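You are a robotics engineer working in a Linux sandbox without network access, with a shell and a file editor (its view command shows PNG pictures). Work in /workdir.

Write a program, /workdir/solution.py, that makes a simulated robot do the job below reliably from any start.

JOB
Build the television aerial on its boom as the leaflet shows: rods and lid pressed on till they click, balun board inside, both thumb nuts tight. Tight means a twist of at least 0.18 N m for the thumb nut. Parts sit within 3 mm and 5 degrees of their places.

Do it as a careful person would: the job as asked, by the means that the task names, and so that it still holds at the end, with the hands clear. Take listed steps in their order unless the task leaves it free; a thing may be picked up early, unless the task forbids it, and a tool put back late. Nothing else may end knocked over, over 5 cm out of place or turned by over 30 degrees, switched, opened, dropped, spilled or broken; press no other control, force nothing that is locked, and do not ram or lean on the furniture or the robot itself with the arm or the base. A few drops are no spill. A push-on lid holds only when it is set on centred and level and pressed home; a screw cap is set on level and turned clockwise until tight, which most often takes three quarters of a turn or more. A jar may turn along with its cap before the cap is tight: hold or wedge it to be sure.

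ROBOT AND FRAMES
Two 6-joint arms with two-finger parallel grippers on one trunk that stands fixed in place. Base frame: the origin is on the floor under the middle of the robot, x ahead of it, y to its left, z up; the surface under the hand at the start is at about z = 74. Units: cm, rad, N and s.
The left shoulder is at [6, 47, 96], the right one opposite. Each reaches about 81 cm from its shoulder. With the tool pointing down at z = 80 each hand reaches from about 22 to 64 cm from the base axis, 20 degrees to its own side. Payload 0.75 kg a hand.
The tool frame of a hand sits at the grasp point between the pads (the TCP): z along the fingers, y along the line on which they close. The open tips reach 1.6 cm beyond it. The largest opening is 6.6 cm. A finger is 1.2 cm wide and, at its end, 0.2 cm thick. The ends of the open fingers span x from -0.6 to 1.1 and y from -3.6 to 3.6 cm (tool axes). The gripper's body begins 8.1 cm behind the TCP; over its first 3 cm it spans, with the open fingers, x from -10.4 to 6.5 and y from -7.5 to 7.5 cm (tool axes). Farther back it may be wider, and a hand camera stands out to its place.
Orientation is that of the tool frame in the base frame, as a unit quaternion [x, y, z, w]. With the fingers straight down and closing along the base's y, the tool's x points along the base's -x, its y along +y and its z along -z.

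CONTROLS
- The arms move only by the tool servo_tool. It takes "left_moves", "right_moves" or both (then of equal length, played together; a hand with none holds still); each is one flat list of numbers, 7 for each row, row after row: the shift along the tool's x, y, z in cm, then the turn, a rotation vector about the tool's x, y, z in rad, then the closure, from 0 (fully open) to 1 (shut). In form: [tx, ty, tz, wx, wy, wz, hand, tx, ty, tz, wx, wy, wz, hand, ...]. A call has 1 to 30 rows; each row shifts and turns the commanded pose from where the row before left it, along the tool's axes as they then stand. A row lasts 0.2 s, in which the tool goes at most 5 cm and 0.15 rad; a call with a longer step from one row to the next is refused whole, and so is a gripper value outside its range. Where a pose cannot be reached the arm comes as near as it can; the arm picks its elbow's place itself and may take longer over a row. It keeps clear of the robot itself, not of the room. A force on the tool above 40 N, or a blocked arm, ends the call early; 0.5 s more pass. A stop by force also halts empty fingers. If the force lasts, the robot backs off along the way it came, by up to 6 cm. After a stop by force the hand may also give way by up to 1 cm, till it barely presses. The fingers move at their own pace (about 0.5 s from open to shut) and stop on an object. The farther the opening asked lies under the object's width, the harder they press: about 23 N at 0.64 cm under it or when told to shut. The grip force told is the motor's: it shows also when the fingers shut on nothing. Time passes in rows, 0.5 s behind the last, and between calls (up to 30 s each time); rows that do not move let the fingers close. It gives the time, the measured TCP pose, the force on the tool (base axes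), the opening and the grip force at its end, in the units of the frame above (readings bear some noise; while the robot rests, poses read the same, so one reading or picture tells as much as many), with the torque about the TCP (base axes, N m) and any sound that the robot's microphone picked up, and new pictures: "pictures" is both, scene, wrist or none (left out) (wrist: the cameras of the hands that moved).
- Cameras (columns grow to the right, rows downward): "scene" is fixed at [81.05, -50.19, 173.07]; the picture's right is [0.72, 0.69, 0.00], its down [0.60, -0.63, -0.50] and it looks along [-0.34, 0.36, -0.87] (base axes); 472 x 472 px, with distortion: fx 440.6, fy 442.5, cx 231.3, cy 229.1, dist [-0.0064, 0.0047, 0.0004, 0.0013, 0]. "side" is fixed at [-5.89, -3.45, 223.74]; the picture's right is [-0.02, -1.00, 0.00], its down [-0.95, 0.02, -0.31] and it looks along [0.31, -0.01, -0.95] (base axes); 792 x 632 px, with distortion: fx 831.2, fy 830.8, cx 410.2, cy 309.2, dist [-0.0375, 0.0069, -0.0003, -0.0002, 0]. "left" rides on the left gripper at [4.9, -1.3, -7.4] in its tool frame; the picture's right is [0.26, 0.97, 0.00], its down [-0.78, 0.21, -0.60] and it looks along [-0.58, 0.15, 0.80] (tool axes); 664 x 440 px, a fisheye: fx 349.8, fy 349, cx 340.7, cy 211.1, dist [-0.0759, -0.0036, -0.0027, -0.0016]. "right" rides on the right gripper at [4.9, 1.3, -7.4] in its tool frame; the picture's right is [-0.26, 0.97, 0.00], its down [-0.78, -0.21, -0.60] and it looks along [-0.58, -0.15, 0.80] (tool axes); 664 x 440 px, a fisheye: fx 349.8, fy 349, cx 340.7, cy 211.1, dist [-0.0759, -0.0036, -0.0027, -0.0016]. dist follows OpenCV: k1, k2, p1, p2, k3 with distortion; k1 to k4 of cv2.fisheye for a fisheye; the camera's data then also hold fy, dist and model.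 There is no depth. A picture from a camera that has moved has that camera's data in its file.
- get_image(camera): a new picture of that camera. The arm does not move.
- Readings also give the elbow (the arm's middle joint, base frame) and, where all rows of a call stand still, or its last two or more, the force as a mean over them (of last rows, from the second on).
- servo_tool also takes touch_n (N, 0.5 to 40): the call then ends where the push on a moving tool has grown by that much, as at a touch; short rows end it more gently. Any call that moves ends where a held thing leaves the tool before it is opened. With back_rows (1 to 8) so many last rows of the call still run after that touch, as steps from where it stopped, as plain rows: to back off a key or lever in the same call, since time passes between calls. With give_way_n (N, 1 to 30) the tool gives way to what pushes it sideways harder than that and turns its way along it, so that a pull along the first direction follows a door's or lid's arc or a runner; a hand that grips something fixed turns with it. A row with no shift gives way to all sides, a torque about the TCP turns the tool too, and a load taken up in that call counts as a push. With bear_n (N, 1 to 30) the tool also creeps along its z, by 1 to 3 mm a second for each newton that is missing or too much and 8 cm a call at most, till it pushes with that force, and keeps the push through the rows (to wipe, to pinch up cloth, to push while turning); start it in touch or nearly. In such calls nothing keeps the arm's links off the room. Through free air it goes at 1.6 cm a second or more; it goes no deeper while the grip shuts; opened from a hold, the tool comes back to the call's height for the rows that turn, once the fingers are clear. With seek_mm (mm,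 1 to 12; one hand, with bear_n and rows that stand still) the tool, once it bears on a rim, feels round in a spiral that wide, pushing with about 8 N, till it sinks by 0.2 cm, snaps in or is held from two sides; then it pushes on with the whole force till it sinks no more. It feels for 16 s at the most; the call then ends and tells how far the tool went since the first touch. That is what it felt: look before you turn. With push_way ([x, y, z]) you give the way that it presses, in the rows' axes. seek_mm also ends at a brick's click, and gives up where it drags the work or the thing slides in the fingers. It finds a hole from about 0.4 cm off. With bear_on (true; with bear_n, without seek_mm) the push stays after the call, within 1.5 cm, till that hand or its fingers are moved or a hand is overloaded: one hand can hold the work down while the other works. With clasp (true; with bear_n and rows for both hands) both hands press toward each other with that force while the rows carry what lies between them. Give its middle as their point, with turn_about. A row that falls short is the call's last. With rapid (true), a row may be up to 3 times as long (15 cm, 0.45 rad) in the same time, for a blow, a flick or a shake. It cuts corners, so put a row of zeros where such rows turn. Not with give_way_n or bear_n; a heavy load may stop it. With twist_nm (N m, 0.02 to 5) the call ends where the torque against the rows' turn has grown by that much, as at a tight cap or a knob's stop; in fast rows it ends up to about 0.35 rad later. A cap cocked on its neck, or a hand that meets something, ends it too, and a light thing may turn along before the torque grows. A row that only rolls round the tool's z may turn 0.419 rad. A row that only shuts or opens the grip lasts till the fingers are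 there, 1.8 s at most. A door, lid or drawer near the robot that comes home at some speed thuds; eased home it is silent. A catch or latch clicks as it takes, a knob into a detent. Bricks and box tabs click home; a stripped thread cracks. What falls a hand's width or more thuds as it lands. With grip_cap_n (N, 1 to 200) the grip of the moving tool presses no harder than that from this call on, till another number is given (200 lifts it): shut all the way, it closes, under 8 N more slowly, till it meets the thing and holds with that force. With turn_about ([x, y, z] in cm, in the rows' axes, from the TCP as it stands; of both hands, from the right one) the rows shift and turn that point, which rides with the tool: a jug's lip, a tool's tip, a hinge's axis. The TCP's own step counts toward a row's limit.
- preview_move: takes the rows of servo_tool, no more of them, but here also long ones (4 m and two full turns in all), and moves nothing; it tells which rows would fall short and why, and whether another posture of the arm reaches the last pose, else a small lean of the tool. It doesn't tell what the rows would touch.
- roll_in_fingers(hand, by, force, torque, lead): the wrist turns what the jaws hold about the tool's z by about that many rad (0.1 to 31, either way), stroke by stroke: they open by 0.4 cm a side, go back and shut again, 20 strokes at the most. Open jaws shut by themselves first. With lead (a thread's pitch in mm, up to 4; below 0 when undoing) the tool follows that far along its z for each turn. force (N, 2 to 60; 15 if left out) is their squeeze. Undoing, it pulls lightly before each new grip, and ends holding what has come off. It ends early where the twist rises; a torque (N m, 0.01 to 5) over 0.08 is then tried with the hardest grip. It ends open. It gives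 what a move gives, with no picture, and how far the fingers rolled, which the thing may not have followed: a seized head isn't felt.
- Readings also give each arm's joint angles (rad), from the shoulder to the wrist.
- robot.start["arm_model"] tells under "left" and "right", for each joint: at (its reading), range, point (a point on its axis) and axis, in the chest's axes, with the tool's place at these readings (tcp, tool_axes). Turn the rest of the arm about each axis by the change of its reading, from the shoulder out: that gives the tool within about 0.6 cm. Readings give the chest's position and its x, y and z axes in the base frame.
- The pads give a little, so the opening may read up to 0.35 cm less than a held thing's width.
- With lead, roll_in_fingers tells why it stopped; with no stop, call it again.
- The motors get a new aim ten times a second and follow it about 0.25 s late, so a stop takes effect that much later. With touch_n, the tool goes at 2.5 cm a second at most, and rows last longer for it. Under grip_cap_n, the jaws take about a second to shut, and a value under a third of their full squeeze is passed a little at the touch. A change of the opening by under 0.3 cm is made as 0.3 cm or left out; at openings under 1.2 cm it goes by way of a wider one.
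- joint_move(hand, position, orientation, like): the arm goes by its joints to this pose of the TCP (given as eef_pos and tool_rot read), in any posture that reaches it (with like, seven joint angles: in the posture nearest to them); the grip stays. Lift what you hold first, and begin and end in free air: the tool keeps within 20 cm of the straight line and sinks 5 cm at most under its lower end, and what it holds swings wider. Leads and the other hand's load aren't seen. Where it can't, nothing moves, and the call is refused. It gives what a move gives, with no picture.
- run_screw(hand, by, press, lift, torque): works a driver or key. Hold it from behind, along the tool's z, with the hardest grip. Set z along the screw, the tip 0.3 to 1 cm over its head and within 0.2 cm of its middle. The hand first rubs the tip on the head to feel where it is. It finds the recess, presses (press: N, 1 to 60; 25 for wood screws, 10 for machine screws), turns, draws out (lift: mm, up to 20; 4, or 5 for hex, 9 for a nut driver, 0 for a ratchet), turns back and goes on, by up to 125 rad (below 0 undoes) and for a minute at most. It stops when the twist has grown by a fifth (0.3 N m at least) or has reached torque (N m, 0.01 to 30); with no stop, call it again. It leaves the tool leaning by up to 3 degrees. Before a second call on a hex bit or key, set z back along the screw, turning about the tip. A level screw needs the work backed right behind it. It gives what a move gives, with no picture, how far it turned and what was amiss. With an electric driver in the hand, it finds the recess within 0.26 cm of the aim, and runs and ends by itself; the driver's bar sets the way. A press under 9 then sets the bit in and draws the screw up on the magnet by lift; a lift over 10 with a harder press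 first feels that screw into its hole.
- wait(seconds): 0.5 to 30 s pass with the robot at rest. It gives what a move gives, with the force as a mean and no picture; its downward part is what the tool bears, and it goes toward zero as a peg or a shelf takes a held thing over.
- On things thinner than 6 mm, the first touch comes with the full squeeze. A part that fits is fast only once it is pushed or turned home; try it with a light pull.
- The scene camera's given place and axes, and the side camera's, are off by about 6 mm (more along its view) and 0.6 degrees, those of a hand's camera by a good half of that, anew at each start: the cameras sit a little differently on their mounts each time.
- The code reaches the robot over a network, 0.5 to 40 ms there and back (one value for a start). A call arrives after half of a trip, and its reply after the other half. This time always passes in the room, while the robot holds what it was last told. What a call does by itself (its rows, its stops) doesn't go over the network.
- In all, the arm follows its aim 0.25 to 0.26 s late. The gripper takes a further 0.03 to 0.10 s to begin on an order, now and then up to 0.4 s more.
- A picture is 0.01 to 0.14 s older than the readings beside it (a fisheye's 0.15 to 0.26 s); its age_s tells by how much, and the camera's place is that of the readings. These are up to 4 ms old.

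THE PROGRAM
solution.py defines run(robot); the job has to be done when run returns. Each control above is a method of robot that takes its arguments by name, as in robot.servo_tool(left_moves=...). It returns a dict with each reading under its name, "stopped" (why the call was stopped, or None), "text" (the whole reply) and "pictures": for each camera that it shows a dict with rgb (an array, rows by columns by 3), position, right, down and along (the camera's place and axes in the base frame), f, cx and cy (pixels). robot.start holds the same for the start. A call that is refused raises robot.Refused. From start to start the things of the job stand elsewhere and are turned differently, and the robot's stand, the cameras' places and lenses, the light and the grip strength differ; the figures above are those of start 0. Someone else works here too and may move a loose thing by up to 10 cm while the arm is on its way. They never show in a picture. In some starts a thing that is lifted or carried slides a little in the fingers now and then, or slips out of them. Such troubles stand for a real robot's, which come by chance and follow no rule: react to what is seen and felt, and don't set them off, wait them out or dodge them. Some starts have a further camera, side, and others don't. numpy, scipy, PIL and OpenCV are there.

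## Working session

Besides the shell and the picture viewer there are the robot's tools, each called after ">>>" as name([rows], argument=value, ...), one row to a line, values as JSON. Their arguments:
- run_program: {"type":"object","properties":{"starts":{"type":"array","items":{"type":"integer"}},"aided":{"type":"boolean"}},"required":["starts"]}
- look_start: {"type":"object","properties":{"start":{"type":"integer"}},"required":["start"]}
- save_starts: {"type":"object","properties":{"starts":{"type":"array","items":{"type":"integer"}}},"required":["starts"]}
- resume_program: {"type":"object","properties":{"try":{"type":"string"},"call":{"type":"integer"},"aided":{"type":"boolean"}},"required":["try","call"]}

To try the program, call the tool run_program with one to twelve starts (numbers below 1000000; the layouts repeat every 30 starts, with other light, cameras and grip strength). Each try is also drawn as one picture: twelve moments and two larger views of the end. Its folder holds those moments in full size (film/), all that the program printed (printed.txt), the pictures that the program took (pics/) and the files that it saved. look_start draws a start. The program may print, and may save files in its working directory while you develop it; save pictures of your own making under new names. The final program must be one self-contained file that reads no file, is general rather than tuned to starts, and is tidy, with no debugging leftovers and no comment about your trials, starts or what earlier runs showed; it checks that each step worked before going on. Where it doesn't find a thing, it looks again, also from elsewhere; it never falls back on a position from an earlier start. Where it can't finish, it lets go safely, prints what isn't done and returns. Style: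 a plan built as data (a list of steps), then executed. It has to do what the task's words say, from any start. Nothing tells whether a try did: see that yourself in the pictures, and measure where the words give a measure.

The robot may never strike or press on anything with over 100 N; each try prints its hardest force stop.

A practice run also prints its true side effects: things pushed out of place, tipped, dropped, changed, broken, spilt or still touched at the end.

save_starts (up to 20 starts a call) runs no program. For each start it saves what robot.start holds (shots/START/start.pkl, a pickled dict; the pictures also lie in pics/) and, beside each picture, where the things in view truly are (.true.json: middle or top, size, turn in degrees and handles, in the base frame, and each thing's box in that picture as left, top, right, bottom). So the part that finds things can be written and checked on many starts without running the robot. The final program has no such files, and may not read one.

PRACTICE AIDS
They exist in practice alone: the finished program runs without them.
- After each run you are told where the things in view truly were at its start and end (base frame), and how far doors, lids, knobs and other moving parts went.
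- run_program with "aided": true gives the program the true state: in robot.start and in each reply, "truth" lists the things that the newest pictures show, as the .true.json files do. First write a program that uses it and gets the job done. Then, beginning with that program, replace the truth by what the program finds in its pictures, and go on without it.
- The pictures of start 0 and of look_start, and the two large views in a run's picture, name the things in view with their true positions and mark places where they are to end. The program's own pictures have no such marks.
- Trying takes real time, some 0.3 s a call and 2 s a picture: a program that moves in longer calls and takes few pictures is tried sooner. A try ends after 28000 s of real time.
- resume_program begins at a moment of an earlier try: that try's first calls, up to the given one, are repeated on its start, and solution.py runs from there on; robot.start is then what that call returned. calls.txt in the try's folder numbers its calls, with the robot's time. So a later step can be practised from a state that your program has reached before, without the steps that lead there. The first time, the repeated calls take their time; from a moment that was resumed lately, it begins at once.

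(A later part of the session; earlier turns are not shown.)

>>> run_program(starts=[11,1])

```text
start 11: the program ran to its end; ended at 513 s after 230 calls; force stops 0; side effects: aerial director2 is still touched; picture: runs/013_start11/film.png
truly, at the start (base frame, cm): dipole middle [50.5, 36.9, 76.2], turned -90.0 degrees; balun board middle [50.8, 48.6, 75.6], turned 9.0 degrees; reflector grid middle [49.0, -32.3, 80.2], turned -90.0 degrees; short director rod middle [33.6, 26.3, 75.7], turned -115.0 degrees; short director rod middle [35.8, 14.4, 75.7], turned 22.0 degrees; short director rod middle [33.7, -14.6, 75.7], turned -99.0 degrees; short director rod middle [33.0, -40.8, 75.7], turned -121.0 degrees; long director rod middle [58.9, 30.2, 75.7], turned 88.0 degrees; long director rod middle [53.0, -6.5, 75.7], turned -5.0 degrees; long director rod middle [53.4, 15.7, 75.7], turned -15.0 degrees; long director rod middle [57.9, -42.6, 75.7], turned -90.0 degrees; dipole lid middle [33.2, 35.0, 76.1], turned -95.0 degrees; thumb nut middle [25.5, -23.5, 75.3], turned 137.0 degrees; thumb nut middle [37.6, -7.6, 76.1], turned 54.0 degrees; aerial boom middle [46.0, 2.5, 80.0], turned -90.0 degrees; blue job board middle [46.0, 2.5, 74.4], turned -90.0 degrees
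truly, at the end (base frame, cm): dipole middle [50.5, 36.9, 76.2], turned -90.0 degrees; balun board middle [50.8, 48.7, 75.6], turned 9.0 degrees; reflector grid middle [39.4, -24.5, 77.7], turned -176.0 degrees; short director rod middle [46.0, 28.0, 83.9], turned 89.0 degrees; short director rod middle [35.5, 21.0, 81.4], turned -167.0 degrees; short director rod middle [33.8, -14.1, 75.7], turned -99.0 degrees; short director rod middle [46.0, 14.2, 83.9], turned 89.0 degrees; long director rod middle [58.9, 30.2, 75.7], turned 88.0 degrees; long director rod middle [53.0, -6.5, 75.7], turned -5.0 degrees; long director rod middle [53.4, 15.7, 75.7], turned -15.0 degrees; long director rod middle [57.9, -42.7, 75.7], turned -90.0 degrees; dipole lid middle [33.2, 35.0, 76.1], turned -95.0 degrees; thumb nut middle [25.5, -23.5, 75.3], turned 137.0 degrees; thumb nut middle [37.6, -7.6, 76.1], turned 54.0 degrees; aerial boom middle [46.0, 2.5, 80.0], turned -90.0 degrees; blue job board middle [46.0, 2.5, 74.4], turned -90.0 degrees

start 1: the program ran to its end; ended at 369 s after 166 calls; force stops 1, the hardest at 40 N; side effects: none; picture: runs/013_start1/film.png
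truly, at the start (base frame, cm): dipole middle [50.5, 36.9, 76.2], turned -90.0 degrees; balun board middle [35.0, 33.8, 75.9], turned -96.0 degrees; reflector grid middle [49.0, -32.3, 80.2], turned -90.0 degrees; short director rod middle [30.8, 17.3, 75.7], turned 46.0 degrees; short director rod middle [27.5, 3.7, 75.3], turned -180.0 degrees; short director rod middle [38.1, -5.3, 75.7], turned 177.0 degrees; short director rod middle [34.8, -41.9, 75.7], turned -90.0 degrees; long director rod middle [61.0, 21.5, 75.7], turned -7.0 degrees; long director rod middle [59.7, 4.5, 76.3], turned 0.0 degrees; long director rod middle [54.2, -4.6, 75.7], turned -176.0 degrees; long director rod middle [50.5, -41.8, 75.7], turned 82.0 degrees; dipole lid middle [29.3, 27.2, 76.1], turned 90.0 degrees; thumb nut middle [29.8, -29.1, 76.1], turned 97.0 degrees; thumb nut middle [39.0, -21.8, 76.1], turned -71.0 degrees; aerial boom middle [46.0, 2.5, 80.0], turned -90.0 degrees; blue job board middle [46.0, 2.5, 74.4], turned -90.0 degrees
truly, at the end (base frame, cm): dipole middle [50.5, 36.9, 76.2], turned -90.0 degrees; balun board middle [35.0, 33.8, 75.9], turned -96.0 degrees; reflector grid middle [49.0, -32.3, 80.2], turned -90.0 degrees; short director rod middle [30.8, 17.3, 75.7], turned 46.0 degrees; short director rod middle [33.7, 42.9, 76.3], turned 88.0 degrees; short director rod middle [32.5, 1.5, 75.7], turned -60.0 degrees; short director rod middle [46.0, 28.0, 83.9], turned 89.0 degrees; long director rod middle [61.0, 21.5, 75.7], turned -7.0 degrees; long director rod middle [59.7, 4.5, 76.3], turned 0.0 degrees; long director rod middle [54.2, -4.6, 75.7], turned -176.0 degrees; long director rod middle [50.5, -41.8, 75.7], turned 82.0 degrees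; dipole lid middle [29.3, 27.2, 76.1], turned 90.0 degrees; thumb nut middle [30.1, -29.1, 76.1], turned 10.0 degrees; thumb nut middle [39.4, -21.8, 76.1], turned 16.0 degrees
```

```bash
cd /workdir && cat runs/013_start11/trace.txt | cut -c1-170
```

```text
18 41 calibrated left 1454 6 [-1.39 -0.11  0.09] [ 0.66  0.23  0.15 -2.92  0.62 -2.06]
33 81 calibrated right 1347 6 [-1.54 -0.38  0.23] [-0.33  0.91 -0.26  1.84  0.42  0.25]
34 87 stock 12
38 105 stock 13
43 118 stock 13
48 130 stock 13
53 143 stock 13
58 155 stock 13
63 168 stock 13
67 179 stock 13
72 191 stock 13
77 203 stock 14
77 203 PICK short rod left at [33. 28.] lean 40 49 w 2.6 to [32.  2. 75.]
79 212   exact True [1.6 -0.2 0.1|0.5 0.0 1.1] sup 0.78 fill 0.63 n 134
89 226   hold [-0.9 -0.0 2.6|-0.1 2.2 0.1] sup 0.85 fill 0.71 n 114 w 2.5
94 231 PICK short rod left at [32.  2.] lean 0 0 w 1.8 to [44. 28. 82.]
96 237   exact True [-1.7 -0.1 0.0|0.6 -0.2 -0.6] sup 0.86 fill 0.67 n 117
102 246   hold [-0.8 -0.0 4.9|-0.4 -1.0 -1.3] sup 0.79 fill 0.76 n 122 w 1.67
105 248 above [0.6 -0.5 17.1|-0.3 -0.0 0.0]
106 250 down [-0.5 -0.0 3.3|-0.2 0.1 -0.0] [-0.1 -1.3  1.1]
107 251 3 [-0.4 0.1 1.5|-0.0 -0.0 0.0] [0.75, -0.51, 6.94] []
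108 252 7 [-0.3 0.4 1.4|0.1 -0.1 0.0] [-0.88, 0.44, 11.18] []
109 254 SOUND heard snap
109 254 12 [-0.3 -0.0 0.3|0.1 0.1 -0.1] [-0.35, 0.35, 14.78] ['heard: snap']
110 255 18 [-0.2 0.1 0.5|0.1 0.1 -0.1] [-2.13, 1.29, 19.87] []
111 257 25 [-0.4 -0.0 0.1|0.1 0.1 -0.1] [-0.63, 0.6, 23.94] []
113 259   hold [-0.7 0.1 -0.0|-0.3 0.1 -0.5] sup 0.83 fill 0.75 n 126 w 1.67
113 259 seen [-0.2 0.4 0.2|-0.1 0.4 0.4]
115 262 PICK short rod right at [ 32. -40.] lean 35 49 w 2.6 to [31.  5. 75.]
118 270   exact True [-2.8 0.1 0.5|-0.6 4.0 0.1] sup 0.75 fill 0.80 n 157
124 282   hold [-1.2 -0.1 3.4|0.3 0.8 -0.3] sup 0.89 fill 0.83 n 112 w 2.5
129 288 PICK short rod left at [31.  5.] lean 0 0 w 1.8 to [44. 14. 82.]
132 296   exact True [-1.4 0.9 0.2|-0.1 -0.1 0.2] sup 0.80 fill 0.69 n 113
140 308   hold [0.8 0.2 2.4|-0.2 -0.1 -0.7] sup 0.69 fill 0.82 n 134 w 1.67
143 311 above [-0.3 -0.1 17.4|-0.1 0.0 0.2]
144 312 down [0.2 -0.4 2.7|0.1 -0.1 0.1] [1.2 0.  1.4]
145 314 3 [0.2 -0.4 1.1|0.1 -0.1 -0.0] [0.91, -0.81, 5.77] []
146 315 7 [0.2 -0.5 1.0|0.1 -0.1 -0.0] [-2.2, 1.41, 9.88] []
147 316 SOUND heard snap
147 316 12 [0.2 -0.4 0.0|-0.1 -0.0 -0.0] [-1.05, 0.76, 14.27] ['heard: snap']
148 318 18 [0.2 -0.2 -0.2|0.0 -0.1 -0.0] [0.35, -0.45, 21.81] []
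149 319 25 [0.6 -0.3 -0.8|0.1 -0.1 -0.2] [0.77, -0.81, 25.81] []
151 321   hold [-0.2 -0.0 -0.2|-0.1 -0.0 -0.5] sup 0.73 fill 0.84 n 135 w 1.67
151 321 seen [0.4 -0.6 -0.9|0.2 -0.1 0.3]
153 324 PICK short rod right at [ 32. -13.] lean 40 49 w 2.6 to [31.  5. 75.]
156 335   exact False [0.0 0.0 0.0|0.0 0.0 0.0] sup 0.58 fill 0.38 n 154
156 335 press on the four short rods: the short rod is not where it lay
160 347 stock 14
160 347 PICK short rod right at [ 32. -15.] lean 7 9 w 1.8 to [32.  2. 75.]
163 357   exact False [0.0 0.0 0.0|0.0 0.0 0.0] sup 0.52 fill 0.35 n 118
163 357 press on the four short rods: the short rod is not where it lay
167 368 stock 13
171 381 stock 13
176 393 stock 13
181 406 stock 13
186 419 stock 13
190 429 stock 13
194 441 stock 13
199 453 stock 13
203 464 stock 14
203 464 PICK short rod left at [33. 14.] lean 9 9 w 2.6 to [34.  3. 76.]
206 473   exact True [1.1 -0.1 0.5|0.1 -1.0 -0.3] sup 0.77 fill 0.82 n 147
216 488   hold [0.4 -0.2 0.6|0.3 1.3 -0.5] sup 0.82 fill 0.91 n 137 w 2.5
220 492 PICK short rod left at [34.  3.] lean 49 39 w 2.6 to [33. 22. 75.]
223 501   exact True [0.1 -1.2 -0.7|-0.3 -0.8 -0.2] sup 0.86 fill 0.88 n 141
230 513   hold None w 2.48
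230 513 press on the four short rods: lost sight of the short rod in the hand
```

```bash
cd /workdir && wc -l src/*.py dev/*.py && ls runs
```

```text
   111 src/a_geom.py
   117 src/b_shape.py
   176 src/c_things.py
   138 src/d_view.py
   121 src/e_fit.py
   219 src/f_arm.py
   222 src/g_plan.py
   127 src/h_spot.py
   165 src/i_bench.py
   226 src/j_work.py
    22 src/k_run.py
    33 dev/base0.py
    77 dev/base1.py
    18 dev/board0.py
    13 dev/col0.py
    58 dev/collect.py
    94 dev/det.py
    23 dev/det2.py
    34 dev/dims.py
    32 dev/dry.py
    24 dev/exp1.py
    11 dev/exp2.py
    14 dev/exp3.py
    57 dev/fing.py
    89 dev/harness.py
    11 dev/kin0.py
    56 dev/lib.py
     4 dev/m1.py
     2 dev/main.py
    44 dev/models0.py
    42 dev/plantest.py
    17 dev/pre.py
    34 dev/reg.py
    32 dev/reg2.py
     8 dev/see.py
    20 dev/stub.py
     8 dev/sub.py
    27 dev/tour.py
    30 dev/vis0.py
    23 dev/why.py
    34 dev/world0.py
  2613 total
002_start1
004_start0
005_start0
006_start0
007_start0
007_start3
007_start6
007_start7
008_start0
008_start3
008_start6
008_start7
009_start0
010_start11
011_start11
012_start11
013_start1
013_start11
```

```bash
cd /workdir && cat src/a_geom.py src/b_shape.py src/c_things.py
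```

```text
import functools
import itertools
from collections import namedtuple

import cv2
import numpy as np
from scipy.sparse import csr_matrix
from scipy.sparse.csgraph import dijkstra
from scipy.spatial import ConvexHull
from scipy.spatial.transform import Rotation

# ------------------------------------------------------------------ geometry
# Units are cm, rad and N. A pose is a 4 x 4 matrix; most helpers also take stacks of them.

X, Y, Z = np.eye(3)
DEG = np.pi / 180


def unit(v):
    v = np.asarray(v, float)
    return v / np.maximum(np.linalg.norm(v, axis=-1, keepdims=True), 1e-12)


def norm(v):
    return np.linalg.norm(v, axis=-1)


def ramp(x, a, b):
    """Goes from 0 at a to 1 at b."""
    return np.clip((x - a) / (b - a), 0, 1)


def rot(w):
    w = np.asarray(w, float)
    return Rotation.from_rotvec(w.reshape(-1, 3)).as_matrix().reshape(w.shape + (3,))


def rotvec(R):
    return Rotation.from_matrix(R.reshape(-1, 3, 3)).as_rotvec().reshape(R.shape[:-1])


def pose(p=(0, 0, 0), R=np.eye(3)):
    T = np.zeros(np.broadcast_shapes(np.shape(p)[:-1], np.shape(R)[:-2]) + (4, 4))
    T[..., :3, 3], T[..., :3, :3], T[..., 3, 3] = p, R, 1
    return T


def turn(axis, angle):
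    return pose(R=rot(np.multiply.outer(angle, axis)))


def frame(p, y, z):
    """The pose at p with this z axis, and its y axis as near to y as can be."""
    z = unit(z)
    x = unit(np.cross(y, z))
    return pose(p, np.column_stack([x, np.cross(z, x), z]))


def inv(T):
    back = np.swapaxes(T[..., :3, :3], -1, -2)
    return pose(-(back @ T[..., :3, 3:])[..., 0], back)


def carry(T, points):
    """The points, given in the frame T, in the frame that T is given in."""
    points = np.asarray(points, float)
    moved = np.atleast_2d(points) @ np.swapaxes(T[..., :3, :3], -1, -2) + T[..., None, :3, 3]
    return moved[..., 0, :] if points.ndim == 1 else moved


def shifted(T, d):
    return pose(T[..., :3, 3] + d, T[..., :3, :3])


def raised(T, height):
    return shifted(T, np.multiply.outer(height, Z))


def exp6(d):
    return pose(d[..., :3], rot(d[..., 3:]))


def log6(T):
    return np.concatenate([T[..., :3, 3], rotvec(T[..., :3, :3])], axis=-1)


def gap(A, B):
    """Distance and angle between two poses."""
    d = log6(inv(A) @ B)
    return norm(d[..., :3]), norm(d[..., 3:])


def blend(A, B, t):
    return A @ exp6(np.multiply.outer(t, log6(inv(A) @ B)))


def angle(a, b):
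    return np.arccos(np.clip((unit(a) * unit(b)).sum(-1), -1, 1))


def adjoint(T):
    """Takes a small motion in T's frame to the frame that T is given in."""
    A = np.zeros((6, 6))
    A[:3, :3] = A[3:, 3:] = T[:3, :3]
    A[:3, 3:] = np.cross(T[:3, 3], T[:3, :3].T).T
    return A


def spread(cm, degrees):
    """A pose's covariance, from its doubt along and about its own axes."""
    return np.diag(np.r_[np.ones(3) * cm, np.ones(3) * degrees * DEG] ** 2)

# -------------------------------------------------------------------- shapes

COLOURS = ['blue', 'unblue', 'orange', 'red', 'yellow', 'green', 'metal', 'black', 'grey', 'hole', 'tin', 'glare', 'cream']
Piece = namedtuple('Piece', 'corners colour step hole')


def solid(corners, colour, step=0.25, hole=False):
    return Piece(np.array(corners, float), colour, step, hole)


def box(x, y, z, colour, step=0.25):
    """Each side is a pair of limits, or a length centred on zero."""
    sides = [s if np.ndim(s) else (-s / 2, s / 2) for s in (x, y, z)]
    return solid(list(itertools.product(*sides)), colour, step)


def cylinder(a, b, radius, colour, step=0.4, sides=16, hole=False):
    axis = unit(np.subtract(b, a))
    T = frame(a, X if abs(axis[0]) < 0.9 else Y, axis)
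    t = np.arange(sides) * 2 * np.pi / sides
    ring = radius * (np.outer(np.cos(t), T[:3, 0]) + np.outer(np.sin(t), T[:3, 1]))
    return solid(np.vstack([ring + a, ring + b]), colour, step, hole)


def bore(centre, radius, out=Z):
    """The mouth of a round hole, drawn as a dark disc on its face."""
    return cylinder(np.add(centre, -0.05 * out), np.add(centre, 0.01 * out), radius, 'hole', hole=True)


class Solid:
    """A union of convex pieces."""

    def __init__(self, pieces):
        self.pieces, self.hulls = pieces, [ConvexHull(piece.corners) for piece in pieces]
        planes = [h.equations[np.unique(h.equations.round(3) + 0.0, axis=0, return_index=True)[1]] for h in self.hulls]
        self.planes, self.first = np.vstack(planes), np.cumsum([0] + [len(p) for p in planes[:-1]])
        self.corners = np.vstack([p.corners for p in pieces])
        self.low, self.high = self.corners.min(0), self.corners.max(0)
        self.centre = (self.low + self.high) / 2
        self.radius = norm(self.corners - self.centre).max()

    def depths(self, points):
        """How far each point lies outside each piece (negative inside)."""
        return np.maximum.reduceat(points @ self.planes[:, :3].T + self.planes[:, 3], self.first, axis=1)

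    def clearance(self, points, most=1.5):
        near = points[(np.abs(points - self.centre) < self.high - self.centre + most).all(1)]
        return self.depths(near).min(initial=most)

    def hides(self, eye, points, grow=0.0):
        """Which of the lines from the eye to the points pass through the solid."""
        start = self.planes[:, :3] @ eye + self.planes[:, 3] - grow
        slope = (points - eye) @ self.planes[:, :3].T
        slope[np.abs(slope) < 1e-9] = 1e-9
        t = -start / slope
        enter = np.maximum.reduceat(np.where(slope < 0, t, 0.0), self.first, axis=1)
        leave = np.minimum.reduceat(np.where(slope > 0, t, 1.0), self.first, axis=1)
        return (np.maximum(enter, 0) < np.minimum(leave, 1)).any(1)


class Shape(Solid):
    """A solid with coloured points sampled on its edges and faces."""

    def __init__(self, pieces):
        super().__init__(pieces)
        edges, faces = [], []
        for k, (hull, piece) in enumerate(zip(self.hulls, pieces)):
            edges += self.edge_samples(hull, piece, k)
            faces += self.face_samples(hull, piece, k)
        self.colours = np.array([COLOURS.index(p.colour) for p in pieces])
        edges, faces = np.array(edges), np.array(faces)
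        p, n1, n2, own = edges[:, :3], edges[:, 6:9], edges[:, 9:12], edges[:, 12].astype(int)
        disc = np.array([piece.hole for piece in pieces])[own]
        seam = (self.depths(p + 0.04 * n1 - 0.02 * n2).min(1) < 0) | (self.depths(p + 0.04 * n2 - 0.02 * n1).min(1) < 0)
        edges = edges[np.where(disc, self.depths(p).min(1) > -0.01, ~seam)]
        faces = faces[self.depths(faces[:, :3] + 0.03 * faces[:, 3:6]).min(1) > 0]
        self.edge, self.tangent, self.side1, self.side2 = np.split(edges[:, :12], 4, axis=1)
        self.edge_colour = self.colours[edges[:, 12].astype(int)]
        self.spacing = edges[:, 13]
        self.sharp = (self.side1 * self.side2).sum(1) < 0.5
        self.face, self.normal = faces[:, :3], faces[:, 3:6]
        self.face_colour, self.area = self.colours[faces[:, 6].astype(int)], faces[:, 7]
        points = np.vstack([self.corners, self.edge, self.face])
        self.cloud = points[np.unique((points / 0.4).round(), axis=0, return_index=True)[1]]

    @staticmethod
    def edge_samples(hull, piece, k):
        rows = []
        for f, (corners, neighbours) in enumerate(zip(hull.simplices, hull.neighbors)):
            for i, g in enumerate(neighbours):
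                n1, n2 = hull.equations[[f, g], :3]
                if g > f and n1 @ n2 < 0.9999:
                    a, b = piece.corners[np.delete(corners, i)]
                    n = max(1, round(norm(b - a) / piece.step))
                    rows += [np.r_[a + (b - a) * (j + 0.5) / n, unit(b - a), n1, n2, k, norm(b - a) / n]
                             for j in range(n)]
        return rows

    @staticmethod
    def face_samples(hull, piece, k):
        a, b, c = piece.corners[hull.simplices].transpose(1, 0, 2)
        area = np.cumsum(np.linalg.norm(np.cross(b - a, c - a), axis=1) / 2)
        i = np.arange(max(2, int(area[-1] / (1.5 * piece.step) ** 2))) + 0.5
        t = np.searchsorted(area, i / len(i) * area[-1])
        u, v = np.sqrt(i * 0.7549 % 1)[:, None], (i * 0.5698 % 1)[:, None]
        p = a[t] + u * (b[t] - a[t]) + u * v * (c[t] - b[t])
        return list(np.column_stack([p, hull.equations[t, :3], np.tile([k, area[-1] / len(t)], (len(t), 1))]))

    def outline(self, eye):
        """The edge points in sight from the eye, and which of them lie on a piece's rim."""
        look = eye - self.edge
        f1, f2 = (look * self.side1).sum(1) > 0, (look * self.side2).sum(1) > 0
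        index = np.flatnonzero((f1 != f2) | (f1 & f2 & self.sharp))
        index = index[~self.hides(eye, self.edge[index] + 0.03 * unit(look[index]), -0.004)]
        return index, (f1 != f2)[index]



# -------------------------------------------------------------------- things
# Each part is drawn as it stands on the boom: x along the boom, z up, its lowest point at z = 0.

BOARD_TOP, BOARD_SIZE, BOARD_THICK = 74.8, np.array([90.0, 34.0]), 0.8
BOOM_TOP = 8.7
HOLES = -25.55 + 4.6 * np.arange(8)
STUDS = (17.0, 25.7)
OPENING = 6.6


def sides(a, b):
    """The limits from a to b, and their mirror image."""
    return [(a, b), (-b, -a)]


def board_shape():
    return Shape([box(*BOARD_SIZE, (-BOARD_THICK, 0), 'blue', 1.5)])


def border_shape():
    """Bands on either side of the board's edge, by which it is first found in a picture."""
    (x, y), z = BOARD_SIZE / 2, (-0.1, 0)
    return Shape([strip for a, b, colour in ((-2.5, 0, 'blue'), (0, 2.5, 'unblue')) for strip in
                  [box(2 * x, s, z, colour, 1.2) for s in sides(y + a, y + b)]
                  + [box(s, 2 * y - 5, z, colour, 1.2) for s in sides(x + a, x + b)]])


def boom_shape():
    tube = (BOOM_TOP - 1.5, BOOM_TOP)
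    return Shape([box(54.55, 1.5, tube, 'metal', 0.6), box((-20, 17), 8, (0, 0.95), 'grey', 0.9)]
                 + [box(x, 1.5, tube, 'black', 0.4) for x in sides(27.275, 27.6)]
                 + [box((x - 1, x + 1), 1.45, (0.95, tube[0]), 'black', 0.6) for x in (-13.9, 9.9)]
                 + [bore((x, 0, BOOM_TOP), 0.26) for x in HOLES]
                 + [cylinder((x, 0, BOOM_TOP), (x, 0, 10.5), 0.25, 'metal', 0.25) for x in STUDS])


def rod_shape(length, colour):
    leg = (1.3, 0), (1.3, 1.4), (0.8, 1.4), (0.8, 0.2), (1.0, 0)
    return Shape([box(1.8, 2.6, (1.4, 3.1), colour), cylinder((0, -length / 2, 2.25), (0, length / 2, 2.25), 0.3, 'metal'),
                  cylinder(0.9 * Z, 1.4 * Z, 0.22, colour, sides=8)]
                 + [solid([(x, s * y, z) for x in (-0.9, 0.9) for y, z in leg], colour) for s in (-1, 1)])


def nut_shape():
    return Shape([cylinder((0, 0, 1.6), (0, 0, 3.4), 1.28, 'red', 0.3, 24),
                  cylinder((0, 0, 0), (0, 0, 1.6), 0.9, 'red', 0.3, 20), bore((0, 0, 0), 0.28, -Z)])


def balun_shape():
    return Shape([box(3.5, 4.3, (0, 0.18), 'green'), box(2.0, 2.6, (0.18, 2.2), 'tin')])


def lid_shape():
    return Shape([box(5.0, 5.8, (0, 2.6), 'yellow')])


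def dipole_shape():
    floor, ledge, top = 1.7, 2.07, 2.8
    pieces = [box(5.0, 5.8, (1.3, floor), 'grey'), box((2.5, 5.7), 2.6, (1.3, 1.76), 'grey'), bore((4.5, 0, 1.76), 0.33)]
    pieces += [box((-2.5, 5.7), y, (0, 1.3), 'grey') for y in sides(0.8, 1.3)]
    for (x, y), z in (((2.5, 2.9), (floor, ledge)), ((2.165, 2.565), (ledge, top))):
        pieces += [box(s, 2 * y, z, 'grey') for s in sides(1.87, x)] + [box(3.74, s, z, 'grey') for s in sides(2.285, y)]
    for s in (-1, 1):
        bend = [(1.43 * np.cos(t), s * (9.6 + 1.43 * np.sin(t)), 1.67) for t in np.linspace(0, np.pi, 6)]
        loop = [(1.43, s * 2.9, 1.67)] + bend + [(-1.43, s * 2.9, 1.67)]
        pieces += [cylinder(a, b, 0.28, 'metal', 0.5, 12) for a, b in zip(loop, loop[1:])]
    return Shape(pieces)


def reflector_shape():
    return Shape([box(1.7, 2.5, (5.3, 10.9), 'black', 0.3), box((0.85, 5.2), 2.5, (5.3, 5.9), 'black', 0.3),
                  bore((4.3, 0, 5.9), 0.33)]
                 + [box(3.0, y, (0, 5.3), 'black', 0.3) for y in sides(0.85, 1.25)]
                 + [cylinder((0, s * 1.25, z), (0, s * 12, z), 0.3, 'metal', 0.6)
                    for s in (-1, 1) for z in (0.9, 3.0, 7.0, 9.7)])


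def finger_blades(width):
    tip = [(x, y, 1.6) for x in (-0.14, 0.86) for y in (0.015, 0.17)]
    root = [(x, y, -4.0) for x, y in ((-2.05, 0.52), (1.92, 0.6), (1.98, 2.58), (-2.05, 2.0))]
    return [solid((np.array(tip + root) + width / 2 * Y) * [1, s, 1], 'grey', 0.3) for s in (-1, 1)]


def finger_roots(width):
    side = (-2.1, -3.8), (1.95, -3.75), (2.5, -4.3), (2.85, -5.0), (2.85, -5.8), (2.2, -6.6), (2.0, -8.2), (-2.9, -8.2), (-2.9, -6)
    corners = np.array([(x, y + width / 2, z) for x, z in side for y in (0.55, 2.95)])
    return [solid(corners * [1, s, 1], 'grey', 1.0) for s in (-1, 1)]


@functools.cache
def hand_solid(width):
    """The fingers, and with some room around them the rail, both camera mounts and the wrist."""
    mount = (-10.1, -9.1), (-12.5, -12.4), (-8.1, -14.7), (-3.5, -14), (-3.5, -9.1)
    return Solid(finger_blades(width) + finger_roots(width)
                 + [box((-3.1, 2.7), 16, (-10.6, -7.2), 'grey'), solid([(x, y, z) for x, z in mount for y in (-3, 3)], 'grey'),
                    box((2, 6.8), 6.4, (-10.8, -6.9), 'grey'), cylinder(-9 * Z, -23 * Z, 4.6, 'grey', sides=8)])


# A pinch: the point between the fingers, their closing line, the width there, how far the tips reach past the
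# point, a penalty, and the most lean at which the part may be fitted from this hold (None: only carried).
Pinch = namedtuple('Pinch', 'point line width past penalty lean')
Grasp = namedtuple('Grasp', 'T width opening penalty lean')
FINGERTIP = np.array([0.36, 0, 1.6])


class Kind:
    """A sort of part: its shape, how often it looks the same in a turn, how it can lie and how it can be held."""

    def __init__(self, name, shape, folds, downs, pinches):
        self.name, self.shape, self.folds, self.pinches = name, shape, folds, pinches
        self.depth = {"reflector": 5.3}.get(name, 1.8)
        self.rests = [self.resting(unit(down)) for down in downs]

    def resting(self, down):
        T = turn(unit(np.cross(down, -Z) + 1e-9 * Y), angle(down, -Z))
        x, y, _ = carry(T, self.shape.area @ self.shape.face / self.shape.area.sum())
        return shifted(T, [-x, -y, -carry(T, self.shape.corners)[:, 2].min()])

    def attitudes(self, rest, step):
        """The rest at all headings that look different, so many degrees apart."""
        return turn(Z, np.arange(0, 360 / (self.folds if abs(rest[2, 2]) > 0.99 else 1), step) * DEG) @ rest

    def cores(self):
        """For each rest, points just under the faces that show from above, and their colours."""
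        shape, cores = self.shape, []
        for T in self.rests:
            up = T[2, :3]
            shown = ~shape.hides(shape.centre + 200 * up, shape.face + 0.1 * shape.normal)
            area = np.cumsum(shape.area * np.maximum(shape.normal @ up + 0.4, 0) * shown)
            i = np.searchsorted(area, (np.arange(60) + 0.5) / 60 * area[-1])
            cores.append((shape.face[i] - 0.1 * shape.normal[i], shape.face_colour[i]))
        return cores

    def grasps(self):
        """The tool's poses in the part's frame, from all round each pinch, that leave the rest of the part free."""
        found = {}
        for point, line, width, past, penalty, lean in self.pinches:
            opening = min(OPENING, round(width + (1.4 if width > 1 else 0.9), 1))
            base = frame(point, line, Z if abs(line[1]) > 0.9 else Y)
            for T in base @ turn(Y, np.arange(0, 360, 10) * DEG):
                for T in T @ turn(Z, [0, np.pi]) @ pose(past * Z - FINGERTIP):
                    points = carry(inv(T), self.shape.cloud)
                    proud = points[np.abs(points[:, 1]) > width / 2 + 0.05]
                    if min(hand_solid(opening).clearance(points), hand_solid(width).clearance(proud)) > 0.19:
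                        for twin in turn(Z, np.arange(self.folds) * 2 * np.pi / self.folds) @ T:
                            found.setdefault(tuple(twin.round(3).ravel()), Grasp(twin, width, opening, penalty, lean))
        return list(found.values())


def rod_kind(name, length, colour):
    return Kind(name, rod_shape(length, colour), 2, [-Z, X, Z],
                [Pinch((0, 0, 2.25), X, 1.8, 0.45, 0, 42), Pinch((0, 0, 1.1), Y, 2.6, 0.25, 0, None),
                 Pinch((0.55, 0, 1.1), Y, 2.6, 0.3, 0.6, None)]
                + [Pinch((0, y, 2.25), rot(roll * DEG * Y) @ X, 0.6, 0.28, y + abs(np.sin(2 * roll * DEG)), None)
                   for y in (3.0, 5.0) for roll in range(0, 180, 15)])


SHORT_ROD, LONG_ROD = rod_kind('short rod', 12.5, 'orange'), rod_kind('long rod', 14.8, 'black')
NUT = Kind('thumb nut', nut_shape(), 12, [-Z, X, Z], [Pinch((0, 0, 2.5), Y, 2.56, 0.45, 0, 1), Pinch((0, 0, 2.5), Y, 2.56, 0.25, 2.5, None)])
LID = Kind('lid', lid_shape(), 2, [-Z],
           [Pinch((0, 0, 1.7), Y, 5.8, 0.5, 1, 22), Pinch((0, 0, 1.7), X, 5.0, 0.5, 0, None)])
BALUN = Kind('balun board', balun_shape(), 2, [-Z, Z, (2.02, 0, 0.75), (0, 2.02, 0.85)],
             [Pinch((0, 0, 1.55), X, 2.0, 0.4, 0, 22), Pinch((0, 0, 1.55), Y, 2.6, 0.4, 0, 22),
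              Pinch((0, 0, 0.1), X, 3.5, 0.5, 2, None), Pinch((0, 0, 0.1), Y, 4.3, 0.5, 2, None)])
DIPOLE = Kind('dipole', dipole_shape(), 1, [-Z],
              [Pinch((4.2, 0, 1.1), Y, 2.6, 0.4, 0, 32),
               Pinch((0, 2.35, 1.7), X, 5.0, 0.3, 1.5, None),
               Pinch((0, -2.35, 1.7), X, 5.0, 0.3, 1.5, None)])
REFLECTOR = Kind('reflector', reflector_shape(), 1, [-Z, (-5.6, 0, 0.65)],
                 [Pinch((0, 0, 9.9), X, 1.7, 0.7, 0, 22), Pinch((0, 0, 8.35), Y, 2.5, 0.3, 2, None)])
KINDS = [REFLECTOR, DIPOLE, LID, BALUN, NUT, SHORT_ROD, LONG_ROD]
BOARD, BORDER, BOOM = board_shape(), border_shape(), boom_shape()
```

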